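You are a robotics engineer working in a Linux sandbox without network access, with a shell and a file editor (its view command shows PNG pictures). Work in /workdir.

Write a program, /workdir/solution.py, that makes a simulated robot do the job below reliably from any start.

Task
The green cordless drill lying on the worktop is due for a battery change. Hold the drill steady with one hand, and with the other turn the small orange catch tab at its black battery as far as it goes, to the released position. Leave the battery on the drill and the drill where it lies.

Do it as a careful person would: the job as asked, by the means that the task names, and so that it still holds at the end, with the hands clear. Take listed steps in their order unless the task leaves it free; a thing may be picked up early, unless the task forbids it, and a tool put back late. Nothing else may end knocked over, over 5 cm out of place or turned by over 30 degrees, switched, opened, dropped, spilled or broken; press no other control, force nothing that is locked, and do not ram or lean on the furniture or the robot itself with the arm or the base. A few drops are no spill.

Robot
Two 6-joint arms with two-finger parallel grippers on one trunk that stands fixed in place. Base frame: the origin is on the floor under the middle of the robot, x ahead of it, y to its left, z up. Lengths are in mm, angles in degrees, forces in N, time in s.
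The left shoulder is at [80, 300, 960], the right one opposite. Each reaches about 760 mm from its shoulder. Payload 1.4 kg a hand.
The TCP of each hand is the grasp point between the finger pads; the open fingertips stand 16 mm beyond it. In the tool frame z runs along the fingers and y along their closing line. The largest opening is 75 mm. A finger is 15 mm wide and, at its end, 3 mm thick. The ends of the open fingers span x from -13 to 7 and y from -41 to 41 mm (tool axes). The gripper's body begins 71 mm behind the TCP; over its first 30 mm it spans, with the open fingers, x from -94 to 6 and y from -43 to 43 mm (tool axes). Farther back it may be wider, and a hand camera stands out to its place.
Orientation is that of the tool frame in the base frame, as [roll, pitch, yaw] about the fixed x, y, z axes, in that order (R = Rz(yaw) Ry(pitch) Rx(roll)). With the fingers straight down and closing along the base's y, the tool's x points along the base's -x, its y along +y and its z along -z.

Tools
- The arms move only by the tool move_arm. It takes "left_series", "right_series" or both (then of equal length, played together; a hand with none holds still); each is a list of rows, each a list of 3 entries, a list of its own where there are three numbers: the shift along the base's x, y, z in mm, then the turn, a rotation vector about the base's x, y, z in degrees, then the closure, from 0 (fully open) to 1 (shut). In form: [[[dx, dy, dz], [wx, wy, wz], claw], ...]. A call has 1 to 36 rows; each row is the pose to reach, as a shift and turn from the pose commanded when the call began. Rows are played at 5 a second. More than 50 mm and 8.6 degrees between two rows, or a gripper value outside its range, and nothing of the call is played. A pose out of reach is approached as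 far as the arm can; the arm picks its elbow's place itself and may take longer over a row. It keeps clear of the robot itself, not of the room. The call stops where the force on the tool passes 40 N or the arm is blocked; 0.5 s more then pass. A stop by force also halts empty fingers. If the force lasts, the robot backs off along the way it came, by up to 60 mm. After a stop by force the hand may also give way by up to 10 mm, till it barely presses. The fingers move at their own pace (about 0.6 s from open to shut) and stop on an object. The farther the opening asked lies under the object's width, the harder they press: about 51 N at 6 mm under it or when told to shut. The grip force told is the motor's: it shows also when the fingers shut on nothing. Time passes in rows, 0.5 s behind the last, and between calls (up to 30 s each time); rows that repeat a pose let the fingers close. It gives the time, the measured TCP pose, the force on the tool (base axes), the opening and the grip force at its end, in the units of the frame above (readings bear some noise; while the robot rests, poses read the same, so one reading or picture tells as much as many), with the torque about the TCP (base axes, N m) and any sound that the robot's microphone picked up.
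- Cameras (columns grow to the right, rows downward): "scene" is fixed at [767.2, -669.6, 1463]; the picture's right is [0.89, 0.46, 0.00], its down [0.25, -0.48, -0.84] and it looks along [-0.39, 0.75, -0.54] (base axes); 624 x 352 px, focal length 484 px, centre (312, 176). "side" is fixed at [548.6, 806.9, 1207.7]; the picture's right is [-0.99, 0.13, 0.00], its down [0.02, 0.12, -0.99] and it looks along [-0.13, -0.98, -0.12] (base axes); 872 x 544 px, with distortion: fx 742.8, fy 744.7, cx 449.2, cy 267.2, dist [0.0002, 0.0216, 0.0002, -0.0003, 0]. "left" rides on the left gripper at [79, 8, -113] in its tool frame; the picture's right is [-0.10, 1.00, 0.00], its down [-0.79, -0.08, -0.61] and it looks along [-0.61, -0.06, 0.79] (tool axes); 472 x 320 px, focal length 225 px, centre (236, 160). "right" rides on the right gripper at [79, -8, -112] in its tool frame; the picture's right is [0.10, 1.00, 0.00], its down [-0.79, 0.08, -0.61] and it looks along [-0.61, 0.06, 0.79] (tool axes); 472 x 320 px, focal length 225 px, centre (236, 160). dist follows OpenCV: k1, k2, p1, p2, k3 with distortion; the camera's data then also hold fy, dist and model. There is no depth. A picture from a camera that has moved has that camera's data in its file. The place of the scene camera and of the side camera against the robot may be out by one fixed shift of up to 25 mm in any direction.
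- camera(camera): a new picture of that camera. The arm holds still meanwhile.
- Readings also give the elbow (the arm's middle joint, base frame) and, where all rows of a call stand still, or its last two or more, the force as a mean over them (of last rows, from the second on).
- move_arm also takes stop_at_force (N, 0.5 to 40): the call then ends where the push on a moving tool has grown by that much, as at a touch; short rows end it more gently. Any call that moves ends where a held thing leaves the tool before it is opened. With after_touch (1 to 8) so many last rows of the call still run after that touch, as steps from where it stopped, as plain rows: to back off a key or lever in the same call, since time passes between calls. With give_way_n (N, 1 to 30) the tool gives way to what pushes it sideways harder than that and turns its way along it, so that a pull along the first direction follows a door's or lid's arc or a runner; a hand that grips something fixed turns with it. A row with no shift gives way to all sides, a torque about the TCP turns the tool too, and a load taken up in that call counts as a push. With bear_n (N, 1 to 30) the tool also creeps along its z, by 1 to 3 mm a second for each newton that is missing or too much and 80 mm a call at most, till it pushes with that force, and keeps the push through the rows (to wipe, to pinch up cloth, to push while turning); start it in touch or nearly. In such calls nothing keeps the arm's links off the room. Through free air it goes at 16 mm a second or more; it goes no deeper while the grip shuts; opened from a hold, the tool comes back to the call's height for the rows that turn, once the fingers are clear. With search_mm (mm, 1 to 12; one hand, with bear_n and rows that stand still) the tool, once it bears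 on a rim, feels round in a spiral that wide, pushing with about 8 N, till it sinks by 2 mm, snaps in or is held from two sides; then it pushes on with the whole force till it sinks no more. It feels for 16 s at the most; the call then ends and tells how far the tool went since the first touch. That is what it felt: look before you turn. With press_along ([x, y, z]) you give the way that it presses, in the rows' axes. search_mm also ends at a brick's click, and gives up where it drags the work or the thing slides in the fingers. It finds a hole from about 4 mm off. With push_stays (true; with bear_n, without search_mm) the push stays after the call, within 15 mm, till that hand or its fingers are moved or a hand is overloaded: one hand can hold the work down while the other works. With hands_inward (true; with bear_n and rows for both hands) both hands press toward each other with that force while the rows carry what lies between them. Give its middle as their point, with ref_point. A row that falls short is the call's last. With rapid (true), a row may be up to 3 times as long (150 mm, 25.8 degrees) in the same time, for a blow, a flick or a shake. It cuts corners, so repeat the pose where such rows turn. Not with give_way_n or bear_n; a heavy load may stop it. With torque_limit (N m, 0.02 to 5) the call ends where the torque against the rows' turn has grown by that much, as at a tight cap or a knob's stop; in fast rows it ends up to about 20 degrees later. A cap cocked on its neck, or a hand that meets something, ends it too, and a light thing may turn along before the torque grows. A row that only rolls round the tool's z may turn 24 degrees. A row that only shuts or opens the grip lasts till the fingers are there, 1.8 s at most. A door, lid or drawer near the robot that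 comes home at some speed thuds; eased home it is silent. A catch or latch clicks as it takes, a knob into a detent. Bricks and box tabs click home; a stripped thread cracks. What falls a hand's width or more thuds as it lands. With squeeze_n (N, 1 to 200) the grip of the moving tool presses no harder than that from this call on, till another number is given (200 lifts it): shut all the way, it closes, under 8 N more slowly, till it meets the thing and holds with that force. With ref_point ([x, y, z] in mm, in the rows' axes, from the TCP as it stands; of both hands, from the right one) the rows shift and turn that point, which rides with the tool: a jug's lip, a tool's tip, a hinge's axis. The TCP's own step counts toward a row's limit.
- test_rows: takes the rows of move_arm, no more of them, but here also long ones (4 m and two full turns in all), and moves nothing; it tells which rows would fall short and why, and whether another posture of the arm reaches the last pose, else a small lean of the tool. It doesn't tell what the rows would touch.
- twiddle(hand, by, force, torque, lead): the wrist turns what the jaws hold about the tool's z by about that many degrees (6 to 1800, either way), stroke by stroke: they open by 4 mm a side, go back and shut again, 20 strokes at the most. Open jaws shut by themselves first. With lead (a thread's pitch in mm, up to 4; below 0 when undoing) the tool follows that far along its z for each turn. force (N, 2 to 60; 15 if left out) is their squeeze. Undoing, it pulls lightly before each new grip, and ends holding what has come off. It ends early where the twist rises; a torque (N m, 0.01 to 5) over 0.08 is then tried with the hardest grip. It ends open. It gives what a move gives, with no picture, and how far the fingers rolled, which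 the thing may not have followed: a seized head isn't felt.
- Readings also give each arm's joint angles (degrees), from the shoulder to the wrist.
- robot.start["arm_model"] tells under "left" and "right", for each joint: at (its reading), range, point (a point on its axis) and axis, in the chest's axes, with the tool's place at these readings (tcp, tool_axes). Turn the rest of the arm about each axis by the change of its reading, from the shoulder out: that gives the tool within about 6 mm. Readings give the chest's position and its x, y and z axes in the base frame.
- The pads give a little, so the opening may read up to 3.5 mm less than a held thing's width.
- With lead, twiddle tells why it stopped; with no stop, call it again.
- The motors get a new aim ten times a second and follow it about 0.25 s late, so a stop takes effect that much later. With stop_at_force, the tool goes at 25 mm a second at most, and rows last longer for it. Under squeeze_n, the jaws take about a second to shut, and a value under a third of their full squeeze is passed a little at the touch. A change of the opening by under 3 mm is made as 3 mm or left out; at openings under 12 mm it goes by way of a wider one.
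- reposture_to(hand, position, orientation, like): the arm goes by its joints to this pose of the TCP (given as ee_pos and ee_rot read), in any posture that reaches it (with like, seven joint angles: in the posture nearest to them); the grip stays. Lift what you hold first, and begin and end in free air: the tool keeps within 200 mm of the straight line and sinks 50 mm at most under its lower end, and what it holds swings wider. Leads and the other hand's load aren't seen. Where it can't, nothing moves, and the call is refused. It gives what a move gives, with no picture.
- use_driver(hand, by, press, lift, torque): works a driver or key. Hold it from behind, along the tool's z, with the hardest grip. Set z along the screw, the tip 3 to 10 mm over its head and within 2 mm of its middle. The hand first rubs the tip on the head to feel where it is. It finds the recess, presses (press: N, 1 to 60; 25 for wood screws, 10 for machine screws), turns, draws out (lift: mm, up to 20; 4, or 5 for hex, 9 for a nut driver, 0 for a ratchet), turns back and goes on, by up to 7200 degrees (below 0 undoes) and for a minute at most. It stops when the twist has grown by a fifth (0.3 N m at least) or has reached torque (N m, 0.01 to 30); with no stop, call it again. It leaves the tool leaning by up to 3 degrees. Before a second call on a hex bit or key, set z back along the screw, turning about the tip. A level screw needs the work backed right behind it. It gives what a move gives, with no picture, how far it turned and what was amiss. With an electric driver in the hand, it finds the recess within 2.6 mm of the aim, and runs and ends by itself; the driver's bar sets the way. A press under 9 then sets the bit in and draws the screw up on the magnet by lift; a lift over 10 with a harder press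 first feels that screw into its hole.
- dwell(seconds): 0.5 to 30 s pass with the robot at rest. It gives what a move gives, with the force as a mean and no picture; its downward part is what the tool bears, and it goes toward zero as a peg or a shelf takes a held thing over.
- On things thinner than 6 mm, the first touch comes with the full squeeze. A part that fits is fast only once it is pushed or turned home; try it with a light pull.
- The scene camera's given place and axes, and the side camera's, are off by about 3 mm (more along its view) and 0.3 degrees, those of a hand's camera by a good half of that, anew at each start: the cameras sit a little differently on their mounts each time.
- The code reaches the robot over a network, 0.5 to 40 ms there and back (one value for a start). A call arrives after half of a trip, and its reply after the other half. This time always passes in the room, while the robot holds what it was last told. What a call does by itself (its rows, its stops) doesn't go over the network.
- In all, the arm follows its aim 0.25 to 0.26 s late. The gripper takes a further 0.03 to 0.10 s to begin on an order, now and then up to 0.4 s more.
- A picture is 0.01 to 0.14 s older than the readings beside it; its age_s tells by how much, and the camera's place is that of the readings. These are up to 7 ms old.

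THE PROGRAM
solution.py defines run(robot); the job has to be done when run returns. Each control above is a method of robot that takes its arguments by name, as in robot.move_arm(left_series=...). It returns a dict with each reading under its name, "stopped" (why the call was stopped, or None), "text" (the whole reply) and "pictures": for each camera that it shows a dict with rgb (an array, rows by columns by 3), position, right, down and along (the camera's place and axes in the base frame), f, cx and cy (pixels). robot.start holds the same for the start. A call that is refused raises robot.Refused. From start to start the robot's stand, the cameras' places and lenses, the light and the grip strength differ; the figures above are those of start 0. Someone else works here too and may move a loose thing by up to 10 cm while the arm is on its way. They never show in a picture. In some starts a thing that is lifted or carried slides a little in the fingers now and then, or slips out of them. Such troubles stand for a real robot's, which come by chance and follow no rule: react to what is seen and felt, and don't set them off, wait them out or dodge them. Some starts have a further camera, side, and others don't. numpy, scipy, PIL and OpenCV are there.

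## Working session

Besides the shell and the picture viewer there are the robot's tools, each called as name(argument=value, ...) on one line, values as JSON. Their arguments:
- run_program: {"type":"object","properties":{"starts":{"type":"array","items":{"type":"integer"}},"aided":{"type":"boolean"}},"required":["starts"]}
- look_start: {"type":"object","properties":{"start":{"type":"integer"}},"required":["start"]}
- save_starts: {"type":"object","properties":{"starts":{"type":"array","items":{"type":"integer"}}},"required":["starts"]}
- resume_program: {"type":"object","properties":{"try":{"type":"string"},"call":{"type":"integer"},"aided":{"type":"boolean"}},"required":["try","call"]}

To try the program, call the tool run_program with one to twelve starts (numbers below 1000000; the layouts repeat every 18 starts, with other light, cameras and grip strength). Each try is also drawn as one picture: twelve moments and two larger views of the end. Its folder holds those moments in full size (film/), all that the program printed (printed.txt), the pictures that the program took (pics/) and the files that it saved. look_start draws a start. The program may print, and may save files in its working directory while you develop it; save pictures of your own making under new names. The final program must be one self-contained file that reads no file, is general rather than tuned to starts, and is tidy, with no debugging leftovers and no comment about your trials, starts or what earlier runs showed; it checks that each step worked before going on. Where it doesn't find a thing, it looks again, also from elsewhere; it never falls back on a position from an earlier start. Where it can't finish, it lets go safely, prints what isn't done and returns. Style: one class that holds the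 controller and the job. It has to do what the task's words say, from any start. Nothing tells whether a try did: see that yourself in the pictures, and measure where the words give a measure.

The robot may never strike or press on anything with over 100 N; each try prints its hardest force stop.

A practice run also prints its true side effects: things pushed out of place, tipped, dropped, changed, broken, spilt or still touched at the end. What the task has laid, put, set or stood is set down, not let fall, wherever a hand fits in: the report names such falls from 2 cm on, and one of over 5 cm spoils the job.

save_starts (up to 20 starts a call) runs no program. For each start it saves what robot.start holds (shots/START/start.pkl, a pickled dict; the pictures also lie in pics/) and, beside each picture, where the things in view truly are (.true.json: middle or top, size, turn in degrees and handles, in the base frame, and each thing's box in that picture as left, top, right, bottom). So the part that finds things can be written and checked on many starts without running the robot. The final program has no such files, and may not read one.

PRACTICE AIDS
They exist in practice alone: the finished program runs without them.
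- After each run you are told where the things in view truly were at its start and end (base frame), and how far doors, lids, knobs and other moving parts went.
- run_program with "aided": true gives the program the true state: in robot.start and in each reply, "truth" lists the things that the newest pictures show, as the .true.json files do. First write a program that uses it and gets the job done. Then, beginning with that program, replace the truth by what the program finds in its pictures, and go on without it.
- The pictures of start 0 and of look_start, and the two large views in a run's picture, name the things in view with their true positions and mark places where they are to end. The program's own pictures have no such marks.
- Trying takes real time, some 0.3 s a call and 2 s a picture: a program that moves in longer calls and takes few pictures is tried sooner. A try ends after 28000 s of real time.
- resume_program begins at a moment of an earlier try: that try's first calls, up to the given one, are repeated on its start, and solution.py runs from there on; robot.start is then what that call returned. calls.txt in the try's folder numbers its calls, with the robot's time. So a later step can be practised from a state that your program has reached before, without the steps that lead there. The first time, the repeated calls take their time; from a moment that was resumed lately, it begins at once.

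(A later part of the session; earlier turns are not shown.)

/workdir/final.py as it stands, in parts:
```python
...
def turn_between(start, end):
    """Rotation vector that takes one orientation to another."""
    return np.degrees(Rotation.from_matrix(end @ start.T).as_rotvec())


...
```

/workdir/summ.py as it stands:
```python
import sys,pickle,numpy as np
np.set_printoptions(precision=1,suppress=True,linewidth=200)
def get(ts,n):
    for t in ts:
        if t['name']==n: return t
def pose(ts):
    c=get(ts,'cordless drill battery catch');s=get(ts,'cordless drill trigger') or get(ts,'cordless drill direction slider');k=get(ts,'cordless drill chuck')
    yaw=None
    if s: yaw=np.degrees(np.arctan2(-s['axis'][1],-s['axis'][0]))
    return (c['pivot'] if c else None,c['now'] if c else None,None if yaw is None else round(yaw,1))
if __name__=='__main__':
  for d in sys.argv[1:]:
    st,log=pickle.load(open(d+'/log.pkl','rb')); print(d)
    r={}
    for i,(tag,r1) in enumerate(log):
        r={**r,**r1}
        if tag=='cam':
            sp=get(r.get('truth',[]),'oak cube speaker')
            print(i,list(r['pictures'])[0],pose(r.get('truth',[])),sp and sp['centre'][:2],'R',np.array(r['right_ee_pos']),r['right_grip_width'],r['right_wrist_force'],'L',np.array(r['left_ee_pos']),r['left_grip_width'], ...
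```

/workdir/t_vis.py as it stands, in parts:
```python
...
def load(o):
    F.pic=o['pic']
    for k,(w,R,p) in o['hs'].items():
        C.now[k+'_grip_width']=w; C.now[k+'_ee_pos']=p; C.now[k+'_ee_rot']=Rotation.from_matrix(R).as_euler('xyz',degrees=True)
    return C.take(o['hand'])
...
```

```bash
cd /workdir && cat wrap.py && cat brief.py && python3 brief.py runs/008_start7
```

```text
import sys,pickle,cv2,numpy as np,importlib
sys.path.insert(0,'/workdir')
import final; importlib.reload(final)
from final import *
from summ import pose as tpose, get
np.set_printoptions(precision=1,suppress=True,linewidth=250)
class Logged(CatchRelease):
    def __init__(s,robot):
        s.f=open('log.txt','w'); s.pics=[]; s.tr=robot.start.get('truth',[]); s.lastq=[]
        cam=robot.camera
        class P:
            start=robot.start; Refused=robot.Refused
            def move_arm(_,**k): return robot.move_arm(**k)
            def camera(_,camera):
                r=cam(camera=camera); s.tr=r.get('truth',[]); s.pic=r['pictures'][camera]; return r
        super().__init__(P())
    def L(s,*a): print(*a,file=s.f,flush=True)
    def move(s,h,path,**o):
        ok=super().move(h,path,**o); n=s.now; R,p=s.pose(h); g='left' if h=='right' else 'right'
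        s.L(' ',sys._getframe(2).f_code.co_name,h[0],'t%.1f'%n['t'],p,'err',p-path[-1][1],'F',n[h+'_wrist_force'],'w',n[h+'_grip_width'],n[h+'_grip_force'],'| other',np.array(n[g+'_ee_pos']),n[g+'_wrist_force'],n['stopped'] or '')
        return ok
    def fit(s,*a):
        r=super().fit(*a); s.lastq.append(round(float(r[2]),2)); return r
    def truth(s):
        p,a,y=tpose(s.tr); sp=get(s.tr,'oak cube speaker'); return 'TRUE %s %s yaw %s spk %s'%(p,a,y,sp and sp['centre'][:2])
    def keep(s,h,ok,pose):
        s.pics.append(dict(hand=h,pic=s.pic,ok=ok,R=pose and pose[0],t=pose and pose[1],phi=s.angle,truth=s.tr,hs={k:(s.now[k+'_grip_width'],*s.pose(k)) for k in HANDS}))
    def look(s,h,afresh=False):
        s.lastq=[]; ok=super().look(h,afresh); R,t=s.seen[h]; s.keep(h,ok,(R,t))
        s.L('LOOK',len(s.pics)-1,h,ok,t,turn_between(turn(z=20),R),'phi %.1f'%s.angle,s.lastq,s.truth()); return ok
    def survey(s,c):
        s.lastq=[]; ok=super().survey(c); s.keep(c,ok,s.drill); s.L('SURVEY',len(s.pics)-1,c,ok,s.drill and s.drill[1],s.lastq,s.truth()); return ok
    def choose_style(s,h):
        ok=super().choose_style(h); s.L('style',h,s.style[h],ok); return ok
def run(robot):
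    c=Logged(robot)
    try: c.run()
    finally: pickle.dump(c.pics,open('pics.pkl','wb'))
import sys,re
for d in sys.argv[1:]:
    print('==',d)
    for l in open(d+'/log.txt'):
        l=l.rstrip()
        if l.startswith('LOOK'): l=re.sub(r'\[[-\d. ]+\] \[[-\d. ]+\] phi','phi',l).replace('.0,',',').replace('.0]',']')
        else: l=re.sub(r' \| other.*\] ',' ',l)
        print(re.sub(r' +',' ',l)[:150])
== runs/008_start7
 park l t1.4 [ 289.3 299.9 1106. ] err [-1. -0.1 -4.1] F [-0.1, 0.5, -1.3] w 75.0 0.1 [-0.3, 0.3, -1.1]
 park r t3.5 [ 289.3 -299.6 1106.3] err [-1. 0.4 -3.8] F [1.6, -1.6, 0.4] w 75.0 0.1 [-0.9, 0.9, -2.8]
SURVEY 0 scene True [524.3 -19.4 947.9] [0.89] TRUE [509.0, -28.0, 948.0] 0.0 yaw 19.9 spk None
style right (15, 5) True
 approach r t9.0 [ 461. -106.9 1060.4] err [-1.9 -3.9 -0.1] F [-5.9, -3.7, -5.0] w 75.0 0.1 [-0.7, 1.4, -1.4]
LOOK 1 right True phi 0.0 [0.78, 0.78, 0.78] TRUE [509, -28, 948] 0.0 yaw 19.9 spk [620, -41]
style right (15, 5) True
 settle r t12.4 [ 455.9 -94.9 1008.5] err [ 0.3 -1.8 5.7] F [0.1, 0.0, 1.2] w 75.0 0.1 [0.2, 0.9, -1.4]
 settle r t13.2 [454.8 -97.5 998.9] err [-0.4 -0.5 1.7] F [2.9, 1.1, 1.5] w 75.0 0.1 [1.4, -0.1, -1.5]
 settle r t14.0 [ 455.1 -96.9 1003.3] err [-0.9 -0.4 0.5] F [-3.9, -2.3, -2.2] w 75.0 0.0 [0.0, 0.4, -1.3]
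LOOK 2 right True phi 0.0 [0.77] TRUE [509, -28, 948] 0.0 yaw 19.9 spk [620, -41]
 settle r t16.8 [466.2 -89.3 957.4] err [-0.6 0.2 3.5] F [-7.3, -3.7, -1.8] w 75.0 0.0 [-0.2, -0.2, -0.3]
 settle r t17.5 [467. -88.8 956.9] err [0.5 1.4 6.1] F [0.7, 1.2, 2.3] w 75.0 0.1 [0.6, 0.9, -1.2]
 settle r t18.2 [466.3 -90.1 952.2] err [1. 1.2 4. ] F [5.2, 3.0, 2.2] w 75.0 0.1 [0.4, 0.0, -0.4]
 settle r t18.9 [464.9 -90.2 952.6] err [-0. 1. -1.7] F [2.6, 0.9, -0.8] w 75.0 0.1 [-0.1, 0.1, -0.9]
LOOK 3 right True phi 0.0 [0.72] TRUE [509, -28, 948] 0.0 yaw 19.9 spk [620, -41]
 settle r t19.9 [465.5 -92.8 952.5] err [-0.6 0.7 -3.3] F [-5.4, -2.5, -2.7] w 75.0 0.0 [-0.2, 0.3, -0.5]
 settle r t20.6 [465.9 -93. 954.5] err [-0.7 0.3 -2.9] F [-1.8, -0.7, -1.6] w 75.0 0.1 [0.6, 1.0, -1.9]
LOOK 4 right True phi 0.0 [0.72] TRUE [509, -28, 948] 0.0 yaw 19.9 spk [620, -41]
 hold_drill r t24.0 [467.1 -92.6 957.8] err [0.5 0.7 0.4] F [3.0, 1.5, 1.6] w 50.8 29.3 [0.5, 0.7, -2.0]
 hold_drill r t25.1 [466.7 -92.1 957.5] err [0.1 1.2 8.1] F [3.3, 1.5, 4.9] w 50.8 28.5 [0.8, 0.8, -1.0]
 hold_drill r t26.2 [466.9 -92.3 957.4] err [ 0.3 1. 12. ] F [4.2, 2.5, 7.6] w 50.8 29.0 [-0.3, 1.4, -1.1]
 hold_drill r t27.3 [466.5 -92.1 957.2] err [-0.1 1.2 15.8] F [4.5, 3.1, 9.9] w 50.8 28.4 [-0.1, -0.3, -1.6]
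 hold_drill r t28.4 [466.5 -92.5 957.2] err [-0.1 0.8 19.8] F [2.9, 2.4, 10.6] w 50.8 28.8 [1.1, 0.1, -0.6]
 hold_drill r t29.6 [466.3 -92.5 957.1] err [-0.3 0.8 23.7] F [3.3, 2.0, 12.2] w 50.8 28.9 [-0.1, -0.2, 0.0]
 hold_drill r t30.7 [466.6 -92.6 956.8] err [ 0. 0.7 27.4] F [2.9, 1.6, 13.0] w 50.8 29.5 [-0.6, 0.2, -2.0]
LOOK 5 right True phi 0.0 [0.78] TRUE [509, -28, 950] -0.0 yaw 19.9 spk [620, -41]
style left -65 True
 approach l t35.1 [ 428.2 73. 1037. ] err [1.5 1.8 5. ] F [-0.6, 0.6, 2.3] w 36.0 0.1 [2.7, 0.9, 12.8]
LOOK 6 left True phi 0.4 [0.82, 0.84, 0.79, 0.84] TRUE [509, -28, 950] -0.0 yaw 19.9 spk [620, -41]
style left -65 True
 settle l t38.8 [456.2 54.3 978.3] err [-3.5 3.1 -2.1] F [-3.9, 1.6, 0.3] w 36.0 0.1 [2.5, 2.1, 12.6]
 settle l t39.6 [462. 51.9 988. ] err [-1.3 2. 0.4] F [-2.9, -0.2, -1.2] w 36.0 0.0 [2.3, 0.9, 13.2]
LOOK 7 left True phi 0.4 [0.88, 0.88] TRUE [509, -28, 950] -0.0 yaw 19.9 spk [620, -41]
 settle l t42.1 [484.8 41.7 953.9] err [-3. 3. -0.7] F [-3.3, 2.6, 0.9] w 36.0 0.0 [2.0, 1.6, 12.7]
 settle l t42.8 [487.7 40.1 956.1] err [-1.8 2.3 0.5] F [-5.8, 3.7, 0.4] w 36.0 0.0 [2.3, 1.0, 12.2]
 settle l t43.5 [487.9 39.3 957. ] err [1.4 0.9 2.5] F [1.3, 0.5, 1.7] w 36.0 0.0 [3.5, 2.2, 12.6]
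 settle l t44.2 [485.9 40.8 953.4] err [0.8 0.1 0.9] F [1.6, -0.4, 1.0] w 36.0 0.0 [2.8, 1.8, 12.4]
LOOK 8 left True phi 0.0 [0.87, 0.87] TRUE [509, -28, 950] -0.0 yaw 19.9 spk [620, -41]
 settle l t46.0 [500.4 28.5 945.4] err [-2.5 2.5 0.5] F [-6.8, 3.6, 1.3] w 36.0 0.1 [2.5, 1.5, 12.2]
 settle l t46.7 [503.5 26.1 946.6] err [-1.8 2.4 1.4] F [-8.1, 3.4, -0.3] w 36.0 0.1 [2.1, 1.4, 11.8]
LOOK 9 left True phi 0.2 [0.91, 0.9] TRUE [509, -28, 950] -0.0 yaw 19.9 spk [620, -41]
 release_catch l t49.7 [504. 25.8 943. ] err [-1.3 2.1 -2.2] F [-2.1, 1.3, -0.4] w 20.1 12.6 [2.9, 1.6, 11.7]
 pull l t50.9 [509.2 27.5 943.1] err [-6.8 0.5 -2.1] F [-8.8, 2.3, -0.5] w 20.1 12.2 [3.0, 2.4, 13.2]
LOOK 10 left True phi 2.5 [0.88, 0.88] TRUE [510, -29, 950] 2.1 yaw 19.3 spk [620, -41]
 pull l t52.1 [512.4 27.2 943.2] err [-9.4 -0.3 -2. ] F [-7.3, 2.9, 0.6] w 20.1 11.5 [2.2, 1.0, 11.2]
LOOK 11 left True phi 3.1 [0.87, 0.88] TRUE [512, -30, 950] 2.6 yaw 18.6 spk [620, -41]
 pull l t53.3 [517.2 25.5 943.2] err [-10.9 -1.3 -2. ] F [-7.4, 2.5, 0.6] w 20.1 11.9 [1.6, 0.9, 11.1]
LOOK 12 left True phi 2.9 [0.92, 0.92] TRUE [515, -32, 950] 2.5 yaw 16.8 spk [620, -41]
 pull l t54.5 [522.5 23.1 943.5] err [-13.2 -1.9 -1.7] F [-10.2, 3.9, 0.0] w 20.1 12.4 [2.3, -0.5, 9.4]
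LOOK 13 left True phi 3.0 [0.88, 0.89] TRUE [519, -35, 950] 2.6 yaw 15.7 spk [620, -41]
 pull l t55.9 [529.1 19.7 943.7] err [-15. -1.9 -1.5] F [-10.8, 3.8, 0.8] w 20.1 12.9 [1.8, 0.4, 9.9]
LOOK 14 left True phi 5.6 [0.94, 0.93] TRUE [522, -37, 950] 5.0 yaw 14.5 spk [620, -41]
 pull l t57.0 [535.4 17.9 944.1] err [-12. 0.3 -1.1] F [-8.9, 4.3, 1.6] w 20.5 14.8 [1.6, 0.5, 9.5]
LOOK 15 left True phi 12.3 [0.93, 0.92] TRUE [522, -38, 950] 11.8 yaw 13.9 spk [620, -41]
 pull l t58.2 [539.6 16.4 944.3] err [-9.7 2.4 -0.9] F [-7.9, 4.0, 1.2] w 20.5 15.5 [1.7, -0.3, 9.5]
LOOK 16 left True phi 16.7 [0.94, 0.94] TRUE [522, -38, 950] 16.7 yaw 13.9 spk [620, -41]
 pull l t59.2 [542.6 15.5 944.4] err [-7.3 3.2 -0.8] F [-7.5, 4.8, 0.8] w 20.5 15.1 [1.7, 0.1, 10.4]
LOOK 17 left True phi 19.9 [0.88, 0.88] TRUE [522, -38, 950] 19.8 yaw 13.9 spk [620, -41]
 pull l t60.2 [545.6 15.2 944.6] err [-6.6 4.1 -0.6] F [-8.6, 5.0, -0.1] w 20.8 16.1 [1.6, 0.1, 9.5]
LOOK 18 left True phi 22.6 [0.89, 0.89] TRUE [522, -38, 950] 23.0 yaw 13.9 spk [620, -41]
 pull l t61.1 [549. 14. 944.7] err [-5.5 4.4 -0.5] F [-9.2, 4.5, 1.3] w 20.8 17.1 [2.6, -0.6, 10.4]
LOOK 19 left True phi 25.9 [0.92, 0.92] TRUE [522, -38, 950] 26.5 yaw 13.9 spk [620, -41]
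 pull l t62.1 [551.1 13.2 944.9] err [-5.4 5.2 -0.3] F [-6.7, 5.4, -0.3] w 21.1 17.0 [2.1, -1.8, 10.0]
LOOK 20 left True phi 28.4 [0.91, 0.9] TRUE [522, -38, 950] 28.8 yaw 13.9 spk [620, -41]
 pull l t63.1 [555.2 11.5 944.9] err [-3.2 5.4 -0.3] F [-8.1, 4.4, 0.4] w 21.1 18.0 [1.2, 0.2, 9.4]
LOOK 21 left True phi 32.8 [0.88, 0.89] TRUE [522, -38, 950] 33.4 yaw 13.9 spk [620, -41]
 pull l t64.1 [558.3 10.1 944.8] err [-3.1 6.3 -0.4] F [-12.3, 5.4, 0.7] w 21.1 17.8 [1.8, -0.4, 9.7]
LOOK 22 left True phi 35.7 [0.85, 0.86] TRUE [522, -38, 950] 36.6 yaw 13.9 spk [620, -41]
 pull l t65.0 [561.1 8.6 945.1] err [-2.1 6.4 -0.1] F [-9.2, 5.2, -0.4] w 21.1 18.1 [1.4, -0.8, 10.2]
LOOK 23 left True phi 39.5 [0.88, 0.87] TRUE [522, -38, 950] 39.6 yaw 13.9 spk [620, -41]
 pull l t66.0 [563.9 7.1 945.3] err [-1.3 7.3 0.1] F [-7.6, 4.1, 0.3] w 21.1 19.1 [1.4, -0.5, 8.7]
LOOK 24 left True phi 42.9 [0.84, 0.85] TRUE [522, -38, 950] 43.1 yaw 13.9 spk [620, -41]
 pull l t67.0 [566.9 5.2 945.7] err [-0.2 7.7 0.5] F [-7.8, 4.4, 0.4] w 21.1 18.5 [2.0, 0.4, 10.1]
LOOK 25 left True phi 46.3 [0.86, 0.87] TRUE [522, -38, 950] 46.5 yaw 13.9 spk [620, -41]
 pull l t68.0 [569.2 3.2 945.6] err [0.3 8.7 0.4] F [-12.0, 5.5, 0.3] w 21.1 18.2 [1.3, -0.9, 9.5]
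LOOK 26 left True phi 49.8 [0.84, 0.84] TRUE [522, -38, 950] 49.8 yaw 13.9 spk [622, -42]
 pull l t69.0 [572. 0.8 945.8] err [1.6 8.8 0.6] F [-7.5, 5.3, -0.5] w 21.1 18.4 [2.0, -0.5, 8.8]
LOOK 27 left True phi 53.1 [0.85, 0.85] TRUE [522, -38, 950] 53.4 yaw 13.9 spk [624, -43]
 pull l t69.9 [575.5 -2. 946. ] err [3.7 8.8 0.8] F [-5.8, 4.6, 0.6] w 20.5 15.1 [0.7, -0.2, 9.7]
LOOK 28 left True phi 56.9 [0.84, 0.84] TRUE [522, -38, 950] 57.8 yaw 13.9 spk [626, -45]
 pull l t70.9 [577.2 -3.6 946.2] err [ 4.1 10.4 1. ] F [-7.6, 4.4, 0.4] w 20.5 14.0 [1.1, -0.5, 9.3]
LOOK 29 left True phi 59.2 [0.83, 0.83] TRUE [522, -38, 950] 60.0 yaw 13.9 spk [628, -46]
 pull l t71.9 [577.3 -3.9 946.2] err [ 3.4 12. 1. ] F [-9.5, 5.4, 0.6] w 20.1 13.4 [1.1, -0.4, 8.6]
LOOK 30 left True phi 59.3 [0.81, 0.8] TRUE [522, -38, 950] 60.0 yaw 13.9 spk [628, -47]
 pull l t72.9 [577.8 -4.7 946.2] err [ 2.7 14.2 1. ] F [-10.0, 7.4, 0.3] w 20.1 13.1 [2.0, -0.3, 8.9]
LOOK 31 left True phi 58.6 [0.8, 0.8] TRUE [523, -38, 950] 60.0 yaw 13.9 spk [629, -47]
 let_go l t74.2 [578.9 -2.1 946.2] err [1.1 2.6 0. ] F [-3.8, 0.1, 0.5] w 20.1 13.4 [0.3, -0.7, 9.7]
 let_go l t76.2 [578. -3.3 948.8] err [0.2 1.4 2.6] F [-1.5, 0.3, -0.1] w 38.4 0.1 [0.3, -0.1, 9.0]
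 let_go l t77.7 [569.2 18.8 962.1] err [ 2.2 -2.6 -5.7] F [4.5, -1.7, 1.0] w 38.4 0.1 [1.1, -1.1, 9.1]
 let_go l t79.3 [ 519.6 53.9 1027. ] err [ 3.1 -2.1 -3.5] F [8.7, -2.5, 0.5] w 38.4 0.1 [2.3, -1.2, 9.3]
 let_go r t81.0 [471.7 -98.3 957.3] err [-1.1 -1.4 1.4] F [-5.5, -2.9, -0.3] w 50.2 25.2 [4.2, -2.0, -0.4]
 let_go r t82.9 [471.9 -98.3 957.4] err [-0.9 -1.4 1.5] F [-3.7, -0.9, -1.4] w 75.0 0.0 [4.6, -0.9, -0.6]
 let_go r t84.5 [ 465.6 -104.8 984.1] err [-0.5 0.9 -7.8] F [-4.5, -2.9, -4.5] w 75.0 0.0 [3.8, -1.0, -0.2]
 let_go r t85.9 [ 444.2 -118.3 1055.4] err [ 0.1 1.8 -2.4] F [1.8, 0.6, 0.9] w 75.0 0.1 [3.2, -0.8, -0.9]
LOOK 32 right True phi 58.9 [0.83, 0.83] TRUE [518, -37, 948] 60.0 yaw 15.7 spk [631, -48]
 park l t89.4 [ 291.1 298.3 1106.7] err [ 0.8 -1.7 -3.4] F [-0.7, -2.1, -3.2] w 38.4 0.0 [2.5, 1.5, 0.7]
 park r t93.3 [ 293.4 -298.7 1110.8] err [3.1 1.3 0.7] F [2.4, 1.1, 3.0] w 75.0 0.0 [-0.3, -0.7, -1.6]
```

```bash
cd /workdir && sed -n 330,475p final.py
```

```text
                return False
        return True

    def move_to(self, hand, pose, step=20, **options):
        rotation, place = self.aim[hand]
        shift, twist = pose[1] - place, turn_between(rotation, pose[0])
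        count = int(max(np.linalg.norm(shift) / step, np.linalg.norm(twist) / 5)) + 1
        path = [(turn(*(twist * k)) @ rotation, place + shift * k) for k in np.arange(1, count + 1) / count]
        return self.move(hand, path, **options)

    def set_opening(self, hand, opening, **options):
        self.opening[hand] = opening
        self.move(hand, [self.aim[hand]] * 6, **options)

    def travel(self, hand, pose, like):
        """Goes through free air, evenly in the joints, to the posture near 'like' that reaches the pose."""
        end, room = self.reach(hand, pose, like)
        if room < 0:
            return False
        start, _ = self.reach(hand, self.aim[hand], self.joints(hand))
        count = int(np.abs(end - start).max() / 5) + 1
        while True:
            path = [self.forward(hand, start + (end - start) * k)[0] for k in np.arange(1, count + 1) / count]
            if all(np.linalg.norm(a[1] - b[1]) < 35 and np.linalg.norm(turn_between(a[0], b[0])) < 8
                   for a, b in zip([self.aim[hand]] + path, path)):
                break
            if count > 100:
                return False
            count += 2
        if self.move(hand, path) and np.linalg.norm(self.pose(hand)[1] - pose[1]) > 14:
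            self.aim[hand] = self.pose(hand)
        return np.linalg.norm(self.pose(hand)[1] - pose[1]) < 30

    def forward(self, hand, joints):
        """The tool's pose at these joint angles, and its Jacobian (turns weighed at 200 mm a radian)."""
        arm = self.robot.start["arm_model"][hand]
        rotation, shift, points, axes = np.eye(3), np.zeros(3), [], []
        for k, angle in zip(JOINTS, joints):
            point, axis = np.array(arm["point"][k], float), np.array(arm["axis"][k], float)
            points.append(rotation @ point + shift)
            axes.append(rotation @ axis)
            step = turn(*(axis / np.linalg.norm(axis) * (angle - arm["at"][k])))
            shift, rotation = shift + rotation @ (point - step @ point), rotation @ step
        place = rotation @ arm["tcp"] + shift
        tool = Rotation.from_matrix(rotation @ np.transpose(arm["tool_axes"])).as_matrix()
        jacobian = np.vstack([np.cross(axes, place - points).T, 200 * np.transpose(axes)])
        return (tool, place + self.chest()), jacobian

    def reach(self, hand, pose, like):
        """Joint angles for a pose, and their least distance from a limit (below 0: out of reach)."""
        low, high = np.array(self.robot.start["arm_model"][hand]["range"], float)[JOINTS].T
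        joints = np.array(like, float)
        for _ in range(40):
            (rotation, place), jacobian = self.forward(hand, joints)
            error = np.r_[pose[1] - place, 200 * np.radians(turn_between(rotation, pose[0]))]
            if np.linalg.norm(error) < .2:
                return joints, min((joints - low).min(), (high - joints).min())
            step = np.degrees(np.linalg.solve(jacobian.T @ jacobian + 25 * np.eye(6), jacobian.T @ error))
            joints = np.clip(joints + step / max(1, np.abs(step).max() / 20), low, high)
        return joints, -1

    # ------------------------------------------------------------------ looking

    def survey(self, camera):
        """Searches one picture for the drill, anywhere in the hands' reach."""
        view = self.take(camera)
        spread = [80, 80, 80] + ([3, 3] if camera in HANDS else [.4, .4]) + [10]
        start = np.eye(3), self.chest() + [580, 0, -20] - MIDDLE
        fits = []
        for rough in self.search(view, start, (260, 420), 14, range(0, 360, 15), (-80, 0, 80), keep=4):
            close = self.search(view, rough, (60, 60), 5, (-8, -4, 0, 4, 8), range(-60, 61, 20), keep=1)[0]
            fits.append(self.fit(view, close, self.angle, spread + [.01], (6, 6, 4, 4, 3, 2.5, 2, 2)))
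            if fits[-1][2] > GOOD_FIT:
                break
        (rotation, place), _, quality = max(fits, key=lambda fit: fit[2])
        if quality > FAIR_FIT:
            self.drill = levelled(rotation), place
        return quality > FAIR_FIT

    def look(self, hand, afresh=False):
        """Brings the drill's pose and the catch's angle up to date from a hand's camera."""
        view = self.take(hand)
        expected, reaches = self.seen[hand], (10, 8, 6, 4, 3, 2.5, 2)
        loose, tight = [15] * 3 + [3] * 3 + [5], [4] * 3 + [1] * 3 + [5]
        fits = [] if afresh else [self.fit(view, expected, self.angle, tight, reaches)]
        if not fits or fits[0][2] < GOOD_FIT:
            for start in self.search(view, expected, (48, 48), 4, (-8, -4, 0, 4, 8), range(-30, 31, 10), keep=3):
                fits.append(self.fit(view, start, self.angle, loose, reaches))
        pose, _, quality = max(fits, key=lambda fit: fit[2])
        if quality < FAIR_FIT:
            return False
        angle = self.catch_angle(view, pose)
        if angle is None:
            self.seen[hand] = pose
        else:
            self.seen[hand], self.angle, _ = self.fit(view, pose, angle, tight, (3, 2.5, 2))
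        return True

    def take(self, camera):
        picture = self.robot.camera(camera=camera)["pictures"][camera]
        rgb, focal = np.asarray(picture["rgb"]), picture["f"]
        if picture.get("dist") is not None:
            ideal = np.array([[focal, 0, picture["cx"]], [0, focal, picture["cy"]], [0, 0, 1]], float)
            lens = ideal.copy()
            lens[1, 1] = picture.get("fy", focal)
            rgb = cv2.undistort(rgb, lens, np.array(picture["dist"], float), None, ideal)
        rgb = cv2.GaussianBlur(rgb.astype("f4"), (0, 0), .6)
        log = np.log(rgb + .1 * np.median(rgb) + 2)
        axes = np.transpose([picture["right"], picture["down"], picture["along"]])
        hands = [part for hand in HANDS
                 for part in self.placed(self.hand_model(self.now[hand + "_grip_width"]), self.pose(hand))]
        return dict(rgb=rgb, shades=np.dstack([log[..., 0] - log[..., 1], log[..., 1] - log[..., 2], log.mean(2)]),
                    eye=np.array(picture["position"], float), axes=Rotation.from_matrix(axes).as_matrix(),
                    focal=focal, centre=np.array([picture["cx"], picture["cy"]]) - .5, hands=hands)

    def catch_angle(self, view, pose):
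        """The angle at which most of the catch's outline meets edges; None if it is hidden."""
        angles, scores = np.arange(0, CATCH_TRAVEL + 4, 3), []
        for angle in angles:
            outline = self.outline(view, self.drill_parts(pose, angle), only_catch=True)
            if not len(outline["points"]):
                scores.append(0)
                continue
            offsets, weights = self.edges(view, outline, 2)
            scores.append(np.sum(weights * np.exp(-(offsets / 1.5) ** 2) - .3))
        return angles[np.argmax(scores)] if max(scores) > 8 else None

    def fit(self, view, pose, angle, spread, reaches):
        """Draws the model's outline onto the picture's edges. 'spread' tells how far the place (3),
        the turn (3) and the catch may be out. Returns pose, angle and the share of outline that fits."""
        (rotation, place), first_angle = pose, angle
        prior = np.diag(1 / np.array(spread, float) ** 2)
        for reach in reaches:
            outline = self.outline(view, self.drill_parts((rotation, place), angle))
            points, normals = outline["points"], outline["normals"]
            if len(points) < 50:
                return pose, first_angle, 0
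            offsets, weights = self.edges(view, outline, reach)
            local = (points - view["eye"]) @ view["axes"]
            depth = local[:, 2:]
            by_shift = view["focal"] / depth * np.c_[normals, -(normals * local[:, :2] / depth).sum(1)]
            by_shift = by_shift @ view["axes"].T
            by_turn = np.radians(np.cross(points - place, by_shift))
            jacobian = np.c_[by_shift, by_turn, -(by_turn @ rotation[:, 2]) * outline["on_catch"]]
            drift = np.r_[place - pose[1], turn_between(pose[0], rotation), angle - first_angle]
            step = np.zeros(7)
```

```bash
cd /workdir && cat exp1.py | head -150; ls runs
```

```text
import sys,os,json
sys.path.insert(0,'/workdir')
from dev import *
from vis import *
model=[solid(*a) for a in raw_parts(json.load(open('/workdir/P.json')))]
def hold(al,be,ga=6.6): return Rz(ga)@Ry(-al)@Rx(be)@DOWN@Rz(-90)
def run(robot):
    import io,contextlib
    with open('log.txt','w') as f, contextlib.redirect_stdout(f): run2(robot)
def run2(robot):
    d=Dev(robot)
    try: go(robot,d)
    finally: d.save()
def go(robot,d):
    cnt=[0]
    V=view(robot.start['pictures']['scene'])
    sc,R,t=search(V,model,np.eye(3),np.array([580,55,940.]),(260,400),14,range(0,360,15),(-80,0,80))[0]
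    sc,R,t=search(V,model,R,t,(60,60),5,(-8,-4,0,4,8),(-60,-40,-20,0,20,40,60))[0]
    R,t,phi,q,info=refine(V,model,R,t,0,[80,80,80,.4,.4,10,.01],reaches=(6,6,4,4,3,2.5,2,2))
    est={'left':(R,t),'right':(R,t),'scene':(R,t)}; ang=[0.]
    def hands(): return [s for h in('left','right') for s in placed(hand_parts(d.last[h+'_grip_width'],h),*d.pose(h)[::-1])]
    def look(h,wide=False,sp=.01):
        V=view(d.cam(h)); R,t=est[h]; oth=hands()
        if wide:
            sc,R,t=search(V,model,R,t,(40,40),4,(-8,-4,0,4,8),(-20,-10,0,10,20),oth)[0]; print('search',sc)
        R,t,phi,q,info=refine(V,model,R,t,ang[0],([15]*3+[3]*3 if wide else [4]*3+[1]*3)+[sp],oth)
        est[h]=R,t; ang[0]=phi
        tr=[x for x in d.last.get('truth',[]) if x['name']=='cordless drill battery catch']
        print('LOOK',cnt[0],h,t,np.degrees(Rot.from_matrix(R@Rz(-20)).as_rotvec()),'phi %.1f q %.2f n %d'%(phi,q,len(info['X'])),np.sqrt(np.diag(info['cov'])),[(x['pivot'],x['now']) for x in tr])
        cv2.imwrite('look%02d.png'%cnt[0],draw(V,info)); cnt[0]+=1
    def W(h,p,Q): R,t=est[h]; return t+R@p,R@Q
    def settle(h,p,Q,tol=1.5,n=4,**kw):
        for k in range(n):
            P,R=W(h,p,Q); a,A=d.pose(h); e=P-a
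            if np.linalg.norm(e)<tol: break
            d.play({h:d.line(h,d.cmd[h][0]+e,R,step=12,turn=4)},**kw)
        P,R=W(h,p,Q); print(' at',h,est[h][0].T@(d.pose(h)[0]-est[h][1]),'want',p)
    d.play({h:d.line(h,[290,d.cmd[h][0][1],1100],ori(0,25,0)) for h in d.arm})
    QH=hold(20,5); pH=np.array([-58,-42,0])+QH[:,2]*-7
    P,R=W('right',pH-110*QH[:,2],hold(27,5)); q,e=d.arm['right'].ik(P,R,[20,30,70,60,90,-90]); print(q,e); assert e<1
    QP=ori(-65,65,-90); pP=np.array([9,53.3,0])-8*QP[:,2]
    P,R=W('left',pP-90*QP[:,2]+[0,0,50],QP); ql,e=d.arm['left'].ik(P,R,[30,30,90,0,90,90]); print(ql,e); assert e<1
    d.play({'right':d.jline('right',q),'left':d.jline('left',ql)})
    d.cam('scene'); print('TRUTH',[(x['name'],x['centre'],x.get('yaw')) for x in d.last.get('truth',[]) if x['name'] in('cordless drill','oak cube speaker','hex key')])
    look('right',True); look('left',True)
    settle('right',pH-50*QH[:,2],QH,3,2); look('right')
    settle('right',pH,QH,2,3); look('right')
    d.play({'right':[(*d.cmd['right'],1)]*6},squeeze_n=30); look('right')
    d.claw['left']=1-36/75
    settle('left',pP-55*QP[:,2]+[0,0,10],QP,3,2); look('left')
    settle('left',pP-22*QP[:,2],QP,1.5,3); look('left')
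    settle('left',pP,QP,1.5,3); look('left')
    d.play({'left':[(*d.cmd['left'],1)]*6},squeeze_n=15); look('left')
    off=d.cmd['left'][0]-W('left',pP,QP)[0]
    for a0,a1 in((0,15),(15,30),(30,45),(45,60),(60,66)):
        path=[]
        for a in np.linspace(a0,a1,4)[1:]:
            Q=Rz(-a*.2)@QP; P,R=W('left',Rz(-a)@[9,53.3,0]-8*Q[:,2],Q); path.append((P+off,R))
        d.play({'left':path}); ang[0]+=.8*(a1-a0); look('left',sp=15); print(d.last['text'].split('chest axes')[-1][60:300])
    d.play({'left':[(*d.cmd['left'],1-36/75)]*3}); look('left',sp=10)
    d.play({'left':d.line('left',d.cmd['left'][0]-50*d.cmd['left'][1][:,2],d.cmd['left'][1],step=12)}); look('left',sp=10)
    d.play({'right':[(*d.cmd['right'],0)]*4})
    d.play({h:d.line(h,d.cmd[h][0]-80*d.cmd[h][1][:,2]+[0,0,20],d.cmd[h][1],step=15) for h in d.arm}); look('left',sp=10);look('right',sp=10); d.cam('scene')
002_start2
003_start0
004_start0
005_start0
006_start1
006_start2
006_start3
006_start4
006_start5
006_start6
006_start7
006_start8
007_start7
008_start3
008_start7
```

```bash
cd /workdir && cat > rh.py <<'E'
import sys,pickle,numpy as np
from final import *
from summ import pose as tpose,get
np.set_printoptions(precision=1,suppress=True,linewidth=250)
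P=pickle.load(open(sys.argv[1]+'/pics.pkl','rb'))
R0=None
for i,p in enumerate(P):
    w,R,t=p['hs']['right']
    if w<65:
        if R0 is None: R0,t0=R,t
        d=get(p['truth'],'cordless drill')
        print(i,p['hand'][0],w,t-t0,turn_between(R0,R),tpose(p['truth']),d and d['centre'], p['hs']['left'][0])
E
python3 rh.py runs/008_start7 | head -16; python3 rh.py runs/008_start3 | head -18; python3 - <<'E'
import pickle
P=pickle.load(open('/workdir/runs/008_start7/pics.pkl','rb'))
import json
for x in P[10]['truth']: print(json.dumps(x)[:700])
E
```

```text
5 r 50.8 [0. 0. 0.] [0. 0. 0.] ([509.0, -28.0, 950.0], -0.0, np.float64(19.9)) [506.0, -110.0, 949.0] 75.0
6 l 50.8 [0. 0. 0.] [ 0.  -0.1 -0. ] ([509.0, -28.0, 950.0], -0.0, np.float64(19.9)) [506.0, -110.0, 949.0] 36.0
7 l 50.8 [0. 0. 0.] [ 0.  -0.1 -0. ] ([509.0, -28.0, 950.0], -0.0, np.float64(19.9)) [506.0, -110.0, 949.0] 36.0
8 l 50.8 [0. 0. 0.] [ 0.  -0.1 -0. ] ([509.0, -28.0, 950.0], -0.0, np.float64(19.9)) [506.0, -110.0, 949.0] 36.0
9 l 50.8 [0. 0. 0.] [ 0.1 -0.2 -0. ] ([509.0, -28.0, 950.0], -0.0, np.float64(19.9)) [506.0, -110.0, 949.0] 36.0
10 l 50.8 [ 1.1 -0.8 -0.2] [ 0.2 -0.4 -0.3] ([510.0, -29.0, 950.0], 2.1, np.float64(19.3)) [507.0, -111.0, 949.0] 20.1
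11 l 50.8 [ 1.5 -0.8 -0.4] [ 0.3 -0.5 -0.6] ([512.0, -30.0, 950.0], 2.6, np.float64(18.6)) [508.0, -112.0, 949.0] 20.1
12 l 51.1 [ 2.9 -0.9 -0.6] [ 0.5 -0.7 -1.1] ([515.0, -32.0, 950.0], 2.5, np.float64(16.8)) [509.0, -113.0, 949.0] 20.1
13 l 51.1 [ 4.9 -2.1 -0.6] [ 0.8 -1.  -2. ] ([519.0, -35.0, 950.0], 2.6, np.float64(15.7)) [511.0, -116.0, 949.0] 20.1
14 l 51.1 [ 6.4 -3.9 -0.7] [ 0.8 -1.1 -2.8] ([522.0, -37.0, 950.0], 5.0, np.float64(14.5)) [512.0, -119.0, 949.0] 20.1
15 l 51.1 [ 6.4 -4.  -0.7] [ 0.8 -1.1 -2.9] ([522.0, -38.0, 950.0], 11.8, np.float64(13.9)) [512.0, -119.0, 949.0] 20.5
16 l 51.1 [ 6.5 -4.  -0.7] [ 0.8 -1.1 -2.9] ([522.0, -38.0, 950.0], 16.7, np.float64(13.9)) [512.0, -119.0, 949.0] 20.5
17 l 51.1 [ 6.5 -4.  -0.7] [ 0.8 -1.1 -2.9] ([522.0, -38.0, 950.0], 19.8, np.float64(13.9)) [512.0, -119.0, 949.0] 20.5
18 l 51.1 [ 6.5 -4.1 -0.7] [ 0.8 -1.1 -2.9] ([522.0, -38.0, 950.0], 23.0, np.float64(13.9)) [512.0, -119.0, 949.0] 20.8
19 l 51.1 [ 6.5 -4.1 -0.7] [ 0.8 -1.1 -2.9] ([522.0, -38.0, 950.0], 26.5, np.float64(13.9)) [512.0, -119.0, 949.0] 20.8
20 l 51.1 [ 6.5 -4.1 -0.7] [ 0.8 -1.1 -2.9] ([522.0, -38.0, 950.0], 28.8, np.float64(13.9)) [512.0, -119.0, 949.0] 21.1
5 r 53.0 [0. 0. 0.] [0. 0. 0.] ([558.0, -27.0, 950.0], -0.0, np.float64(21.2)) [557.0, -109.0, 949.0] 75.0
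6 l 53.0 [ 0.1  0.  -0.2] [-0.   0.   0.1] ([558.0, -27.0, 950.0], -0.0, np.float64(21.2)) [557.0, -109.0, 949.0] 36.0
7 l 53.0 [ 0.1  0.  -0.2] [-0.   0.   0.1] ([558.0, -27.0, 950.0], -0.0, np.float64(21.2)) [557.0, -109.0, 949.0] 36.0
8 l 53.0 [ 0.1  0.1 -0.2] [-0.   0.   0.1] ([558.0, -27.0, 949.0], -0.0, np.float64(21.2)) [557.0, -109.0, 949.0] 36.0
9 l 53.0 [ 0.1  0.1 -0.2] [-0.   0.   0.1] ([558.0, -27.0, 949.0], -0.0, np.float64(21.2)) [557.0, -109.0, 949.0] 36.0
10 l 53.2 [ 0.4 -0.1 -0.5] [ 0.1 -0.  -0.2] ([559.0, -28.0, 949.0], 2.3, np.float64(20.4)) [557.0, -110.0, 949.0] 20.1
11 l 53.2 [ 0.6 -0.6 -0.6] [ 0.4 -0.  -0.5] ([561.0, -29.0, 949.0], 3.1, np.float64(19.3)) [558.0, -111.0, 948.0] 20.1
12 l 53.2 [ 1.3 -1.2 -0.8] [ 0.5 -0.1 -1. ] ([562.0, -31.0, 948.0], 3.6, np.float64(18.6)) [558.0, -113.0, 948.0] 20.1
13 l 53.0 [ 2.9 -2.7 -1. ] [ 0.7 -0.2 -1.5] ([566.0, -34.0, 948.0], 3.8, np.float64(16.8)) [559.0, -115.0, 948.0] 20.2
14 l 52.9 [ 3.7 -3.3 -1.3] [ 0.6 -0.3 -1.7] ([568.0, -35.0, 948.0], 4.0, np.float64(15.7)) [560.0, -116.0, 948.0] 20.2
15 l 52.9 [ 4.4 -4.  -1.4] [ 0.7 -0.3 -2.2] ([569.0, -36.0, 948.0], 7.4, np.float64(15.0)) [560.0, -117.0, 948.0] 20.4
16 l 52.9 [ 4.4 -4.  -1.4] [ 0.7 -0.3 -2.2] ([569.0, -36.0, 948.0], 11.1, np.float64(15.0)) [560.0, -117.0, 948.0] 20.6
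17 l 52.9 [ 4.4 -4.  -1.4] [ 0.7 -0.3 -2.2] ([569.0, -36.0, 948.0], 13.8, np.float64(15.0)) [560.0, -117.0, 948.0] 20.7
18 l 52.9 [ 4.4 -4.  -1.4] [ 0.7 -0.3 -2.2] ([569.0, -36.0, 948.0], 17.2, np.float64(15.0)) [560.0, -117.0, 948.0] 20.7
19 l 52.9 [ 4.4 -4.  -1.4] [ 0.7 -0.3 -2.2] ([569.0, -36.0, 948.0], 20.4, np.float64(15.0)) [560.0, -117.0, 948.0] 20.9
20 l 52.9 [ 4.4 -4.  -1.4] [ 0.7 -0.3 -2.3] ([569.0, -36.0, 948.0], 24.9, np.float64(15.0)) [560.0, -117.0, 948.0] 21.1
21 l 52.9 [ 4.4 -4.  -1.4] [ 0.7 -0.3 -2.3] ([569.0, -36.0, 948.0], 31.1, np.float64(15.0)) [560.0, -117.0, 948.0] 21.2
22 l 52.9 [ 4.4 -4.  -1.4] [ 0.7 -0.3 -2.3] ([569.0, -36.0, 948.0], 37.4, np.float64(15.0)) [560.0, -117.0, 948.0] 21.2
{"name": "cordless drill", "centre": [507.0, -111.0, 949.0], "size": [56.0, 158.0, 168.0], "yaw": 18.0, "tilt": 90, "foot_top_z": [920.0, 979.0], "handles": [[477.0, -96.0, 949.0]]}
{"name": "cordless drill battery catch", "centre": [501.0, 5.0, 950.0], "handles": [[503.0, 24.0, 950.0]], "moves": "turns", "axis": [0.02, 0.01, -1.0], "pivot": [510.0, -29.0, 950.0], "now": 2.1, "shut_open": [0.0, 60.0]}
{"name": "cordless drill trigger", "centre": [519.0, -118.0, 949.0], "handles": [[526.0, -116.0, 950.0]], "moves": "slides", "axis": [-0.94, -0.33, -0.02], "now": -0.0, "shut_open": [0.0, 8.0]}
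{"name": "drill battery", "centre": [457.0, -16.0, 949.0], "size": [56.0, 85.0, 42.0], "yaw": 18.0, "tilt": 90, "foot_top_z": [920.0, 978.0]}
{"name": "cordless drill direction slider", "centre": [533.0, -195.0, 949.0], "handles": [[534.0, -197.0, 949.0]], "moves": "slides", "axis": [-0.94, -0.33, -0.02], "now": 0.0, "shut_open": [0.0, 14.0]}
{"name": "oak cube speaker", "centre": [620.0, -41.0, 965.0], "size": [90.0, 90.0, 90.0], "yaw": -102.0, "tilt": 0, "foot_top_z": [920.0, 1010.0]}
{"name": "hex key", "centre": [385.0, -178.0, 922.0], "size": [95.0, 36.0, 5.0], "yaw": -80.0, "tilt": 0, "foot_top_z": [920.0, 925.0], "handles": [[368.0, -171.0, 922.0]]}
{"name": "cordless drill chuck", "centre": [619.0, -131.0, 951.0], "moves": "turns", "axis": [0.94, 0.33, 0.02], "pivot": [614.0, -133.0, 951.0], "now": -0.0, "shut_open": [0.0, 360.0]}
{"name": "audio jack", "centre": [528.0, 198.0, 926.0], "size": [20.0, 20.0, 12.0], "yaw": -70.0, "tilt": 0, "foot_top_z": [920.0, 932.0]}
{"name": "glue gun power switch", "centre": [558.0, -359.0, 982.0], "handles": [[546.0, -356.0, 986.0]], "moves": "turns", "axis": [-0.26, -0.97, 0.0], "pivot": [558.0, -359.0, 981.0], "now": -7.0, "shut_open": [-7.0, 7.0]}
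{"name": "clear bit tray", "centre": [590.0, 312.0, 940.0], "size": [190.0, 110.0, 40.0], "yaw": -90.0, "tilt": 0, "foot_top_z": [920.0, 960.0]}
{"name": "boring bit", "centre": [562.0, 326.0, 931.0], "size": [63.0, 15.0, 15.0], "yaw": -90.0, "tilt": 0, "foot_top_z": [924.0, 939.0]}
{"name": "boring bit", "centre": [590.0, 326.0, 933.0], "size": [63.0, 18.0, 18.0], "yaw": -90.0, "tilt": 0, "foot_top_z": [924.0, 942.0]}
{"name": "glue gun", "centre": [598.0, -391.0, 948.0], "size": [56.0, 230.0, 155.0], "yaw": 34.0, "tilt": 90, "foot_top_z": [920.0, 976.0], "handles": [[634.0, -383.0, 948.0]]}
{"name": "boring bit", "centre": [618.0, 326.0, 934.0], "size": [63.0, 21.0, 21.0], "yaw": -90.0, "tilt": 0, "foot_top_z": [924.0, 945.0]}
{"name": "film capacitor", "centre": [901.0, 5.0, 943.0], "size": [26.0, 11.0, 19.0], "yaw": -106.0, "tilt": 0, "foot_top_z": [934.0, 953.0]}
```

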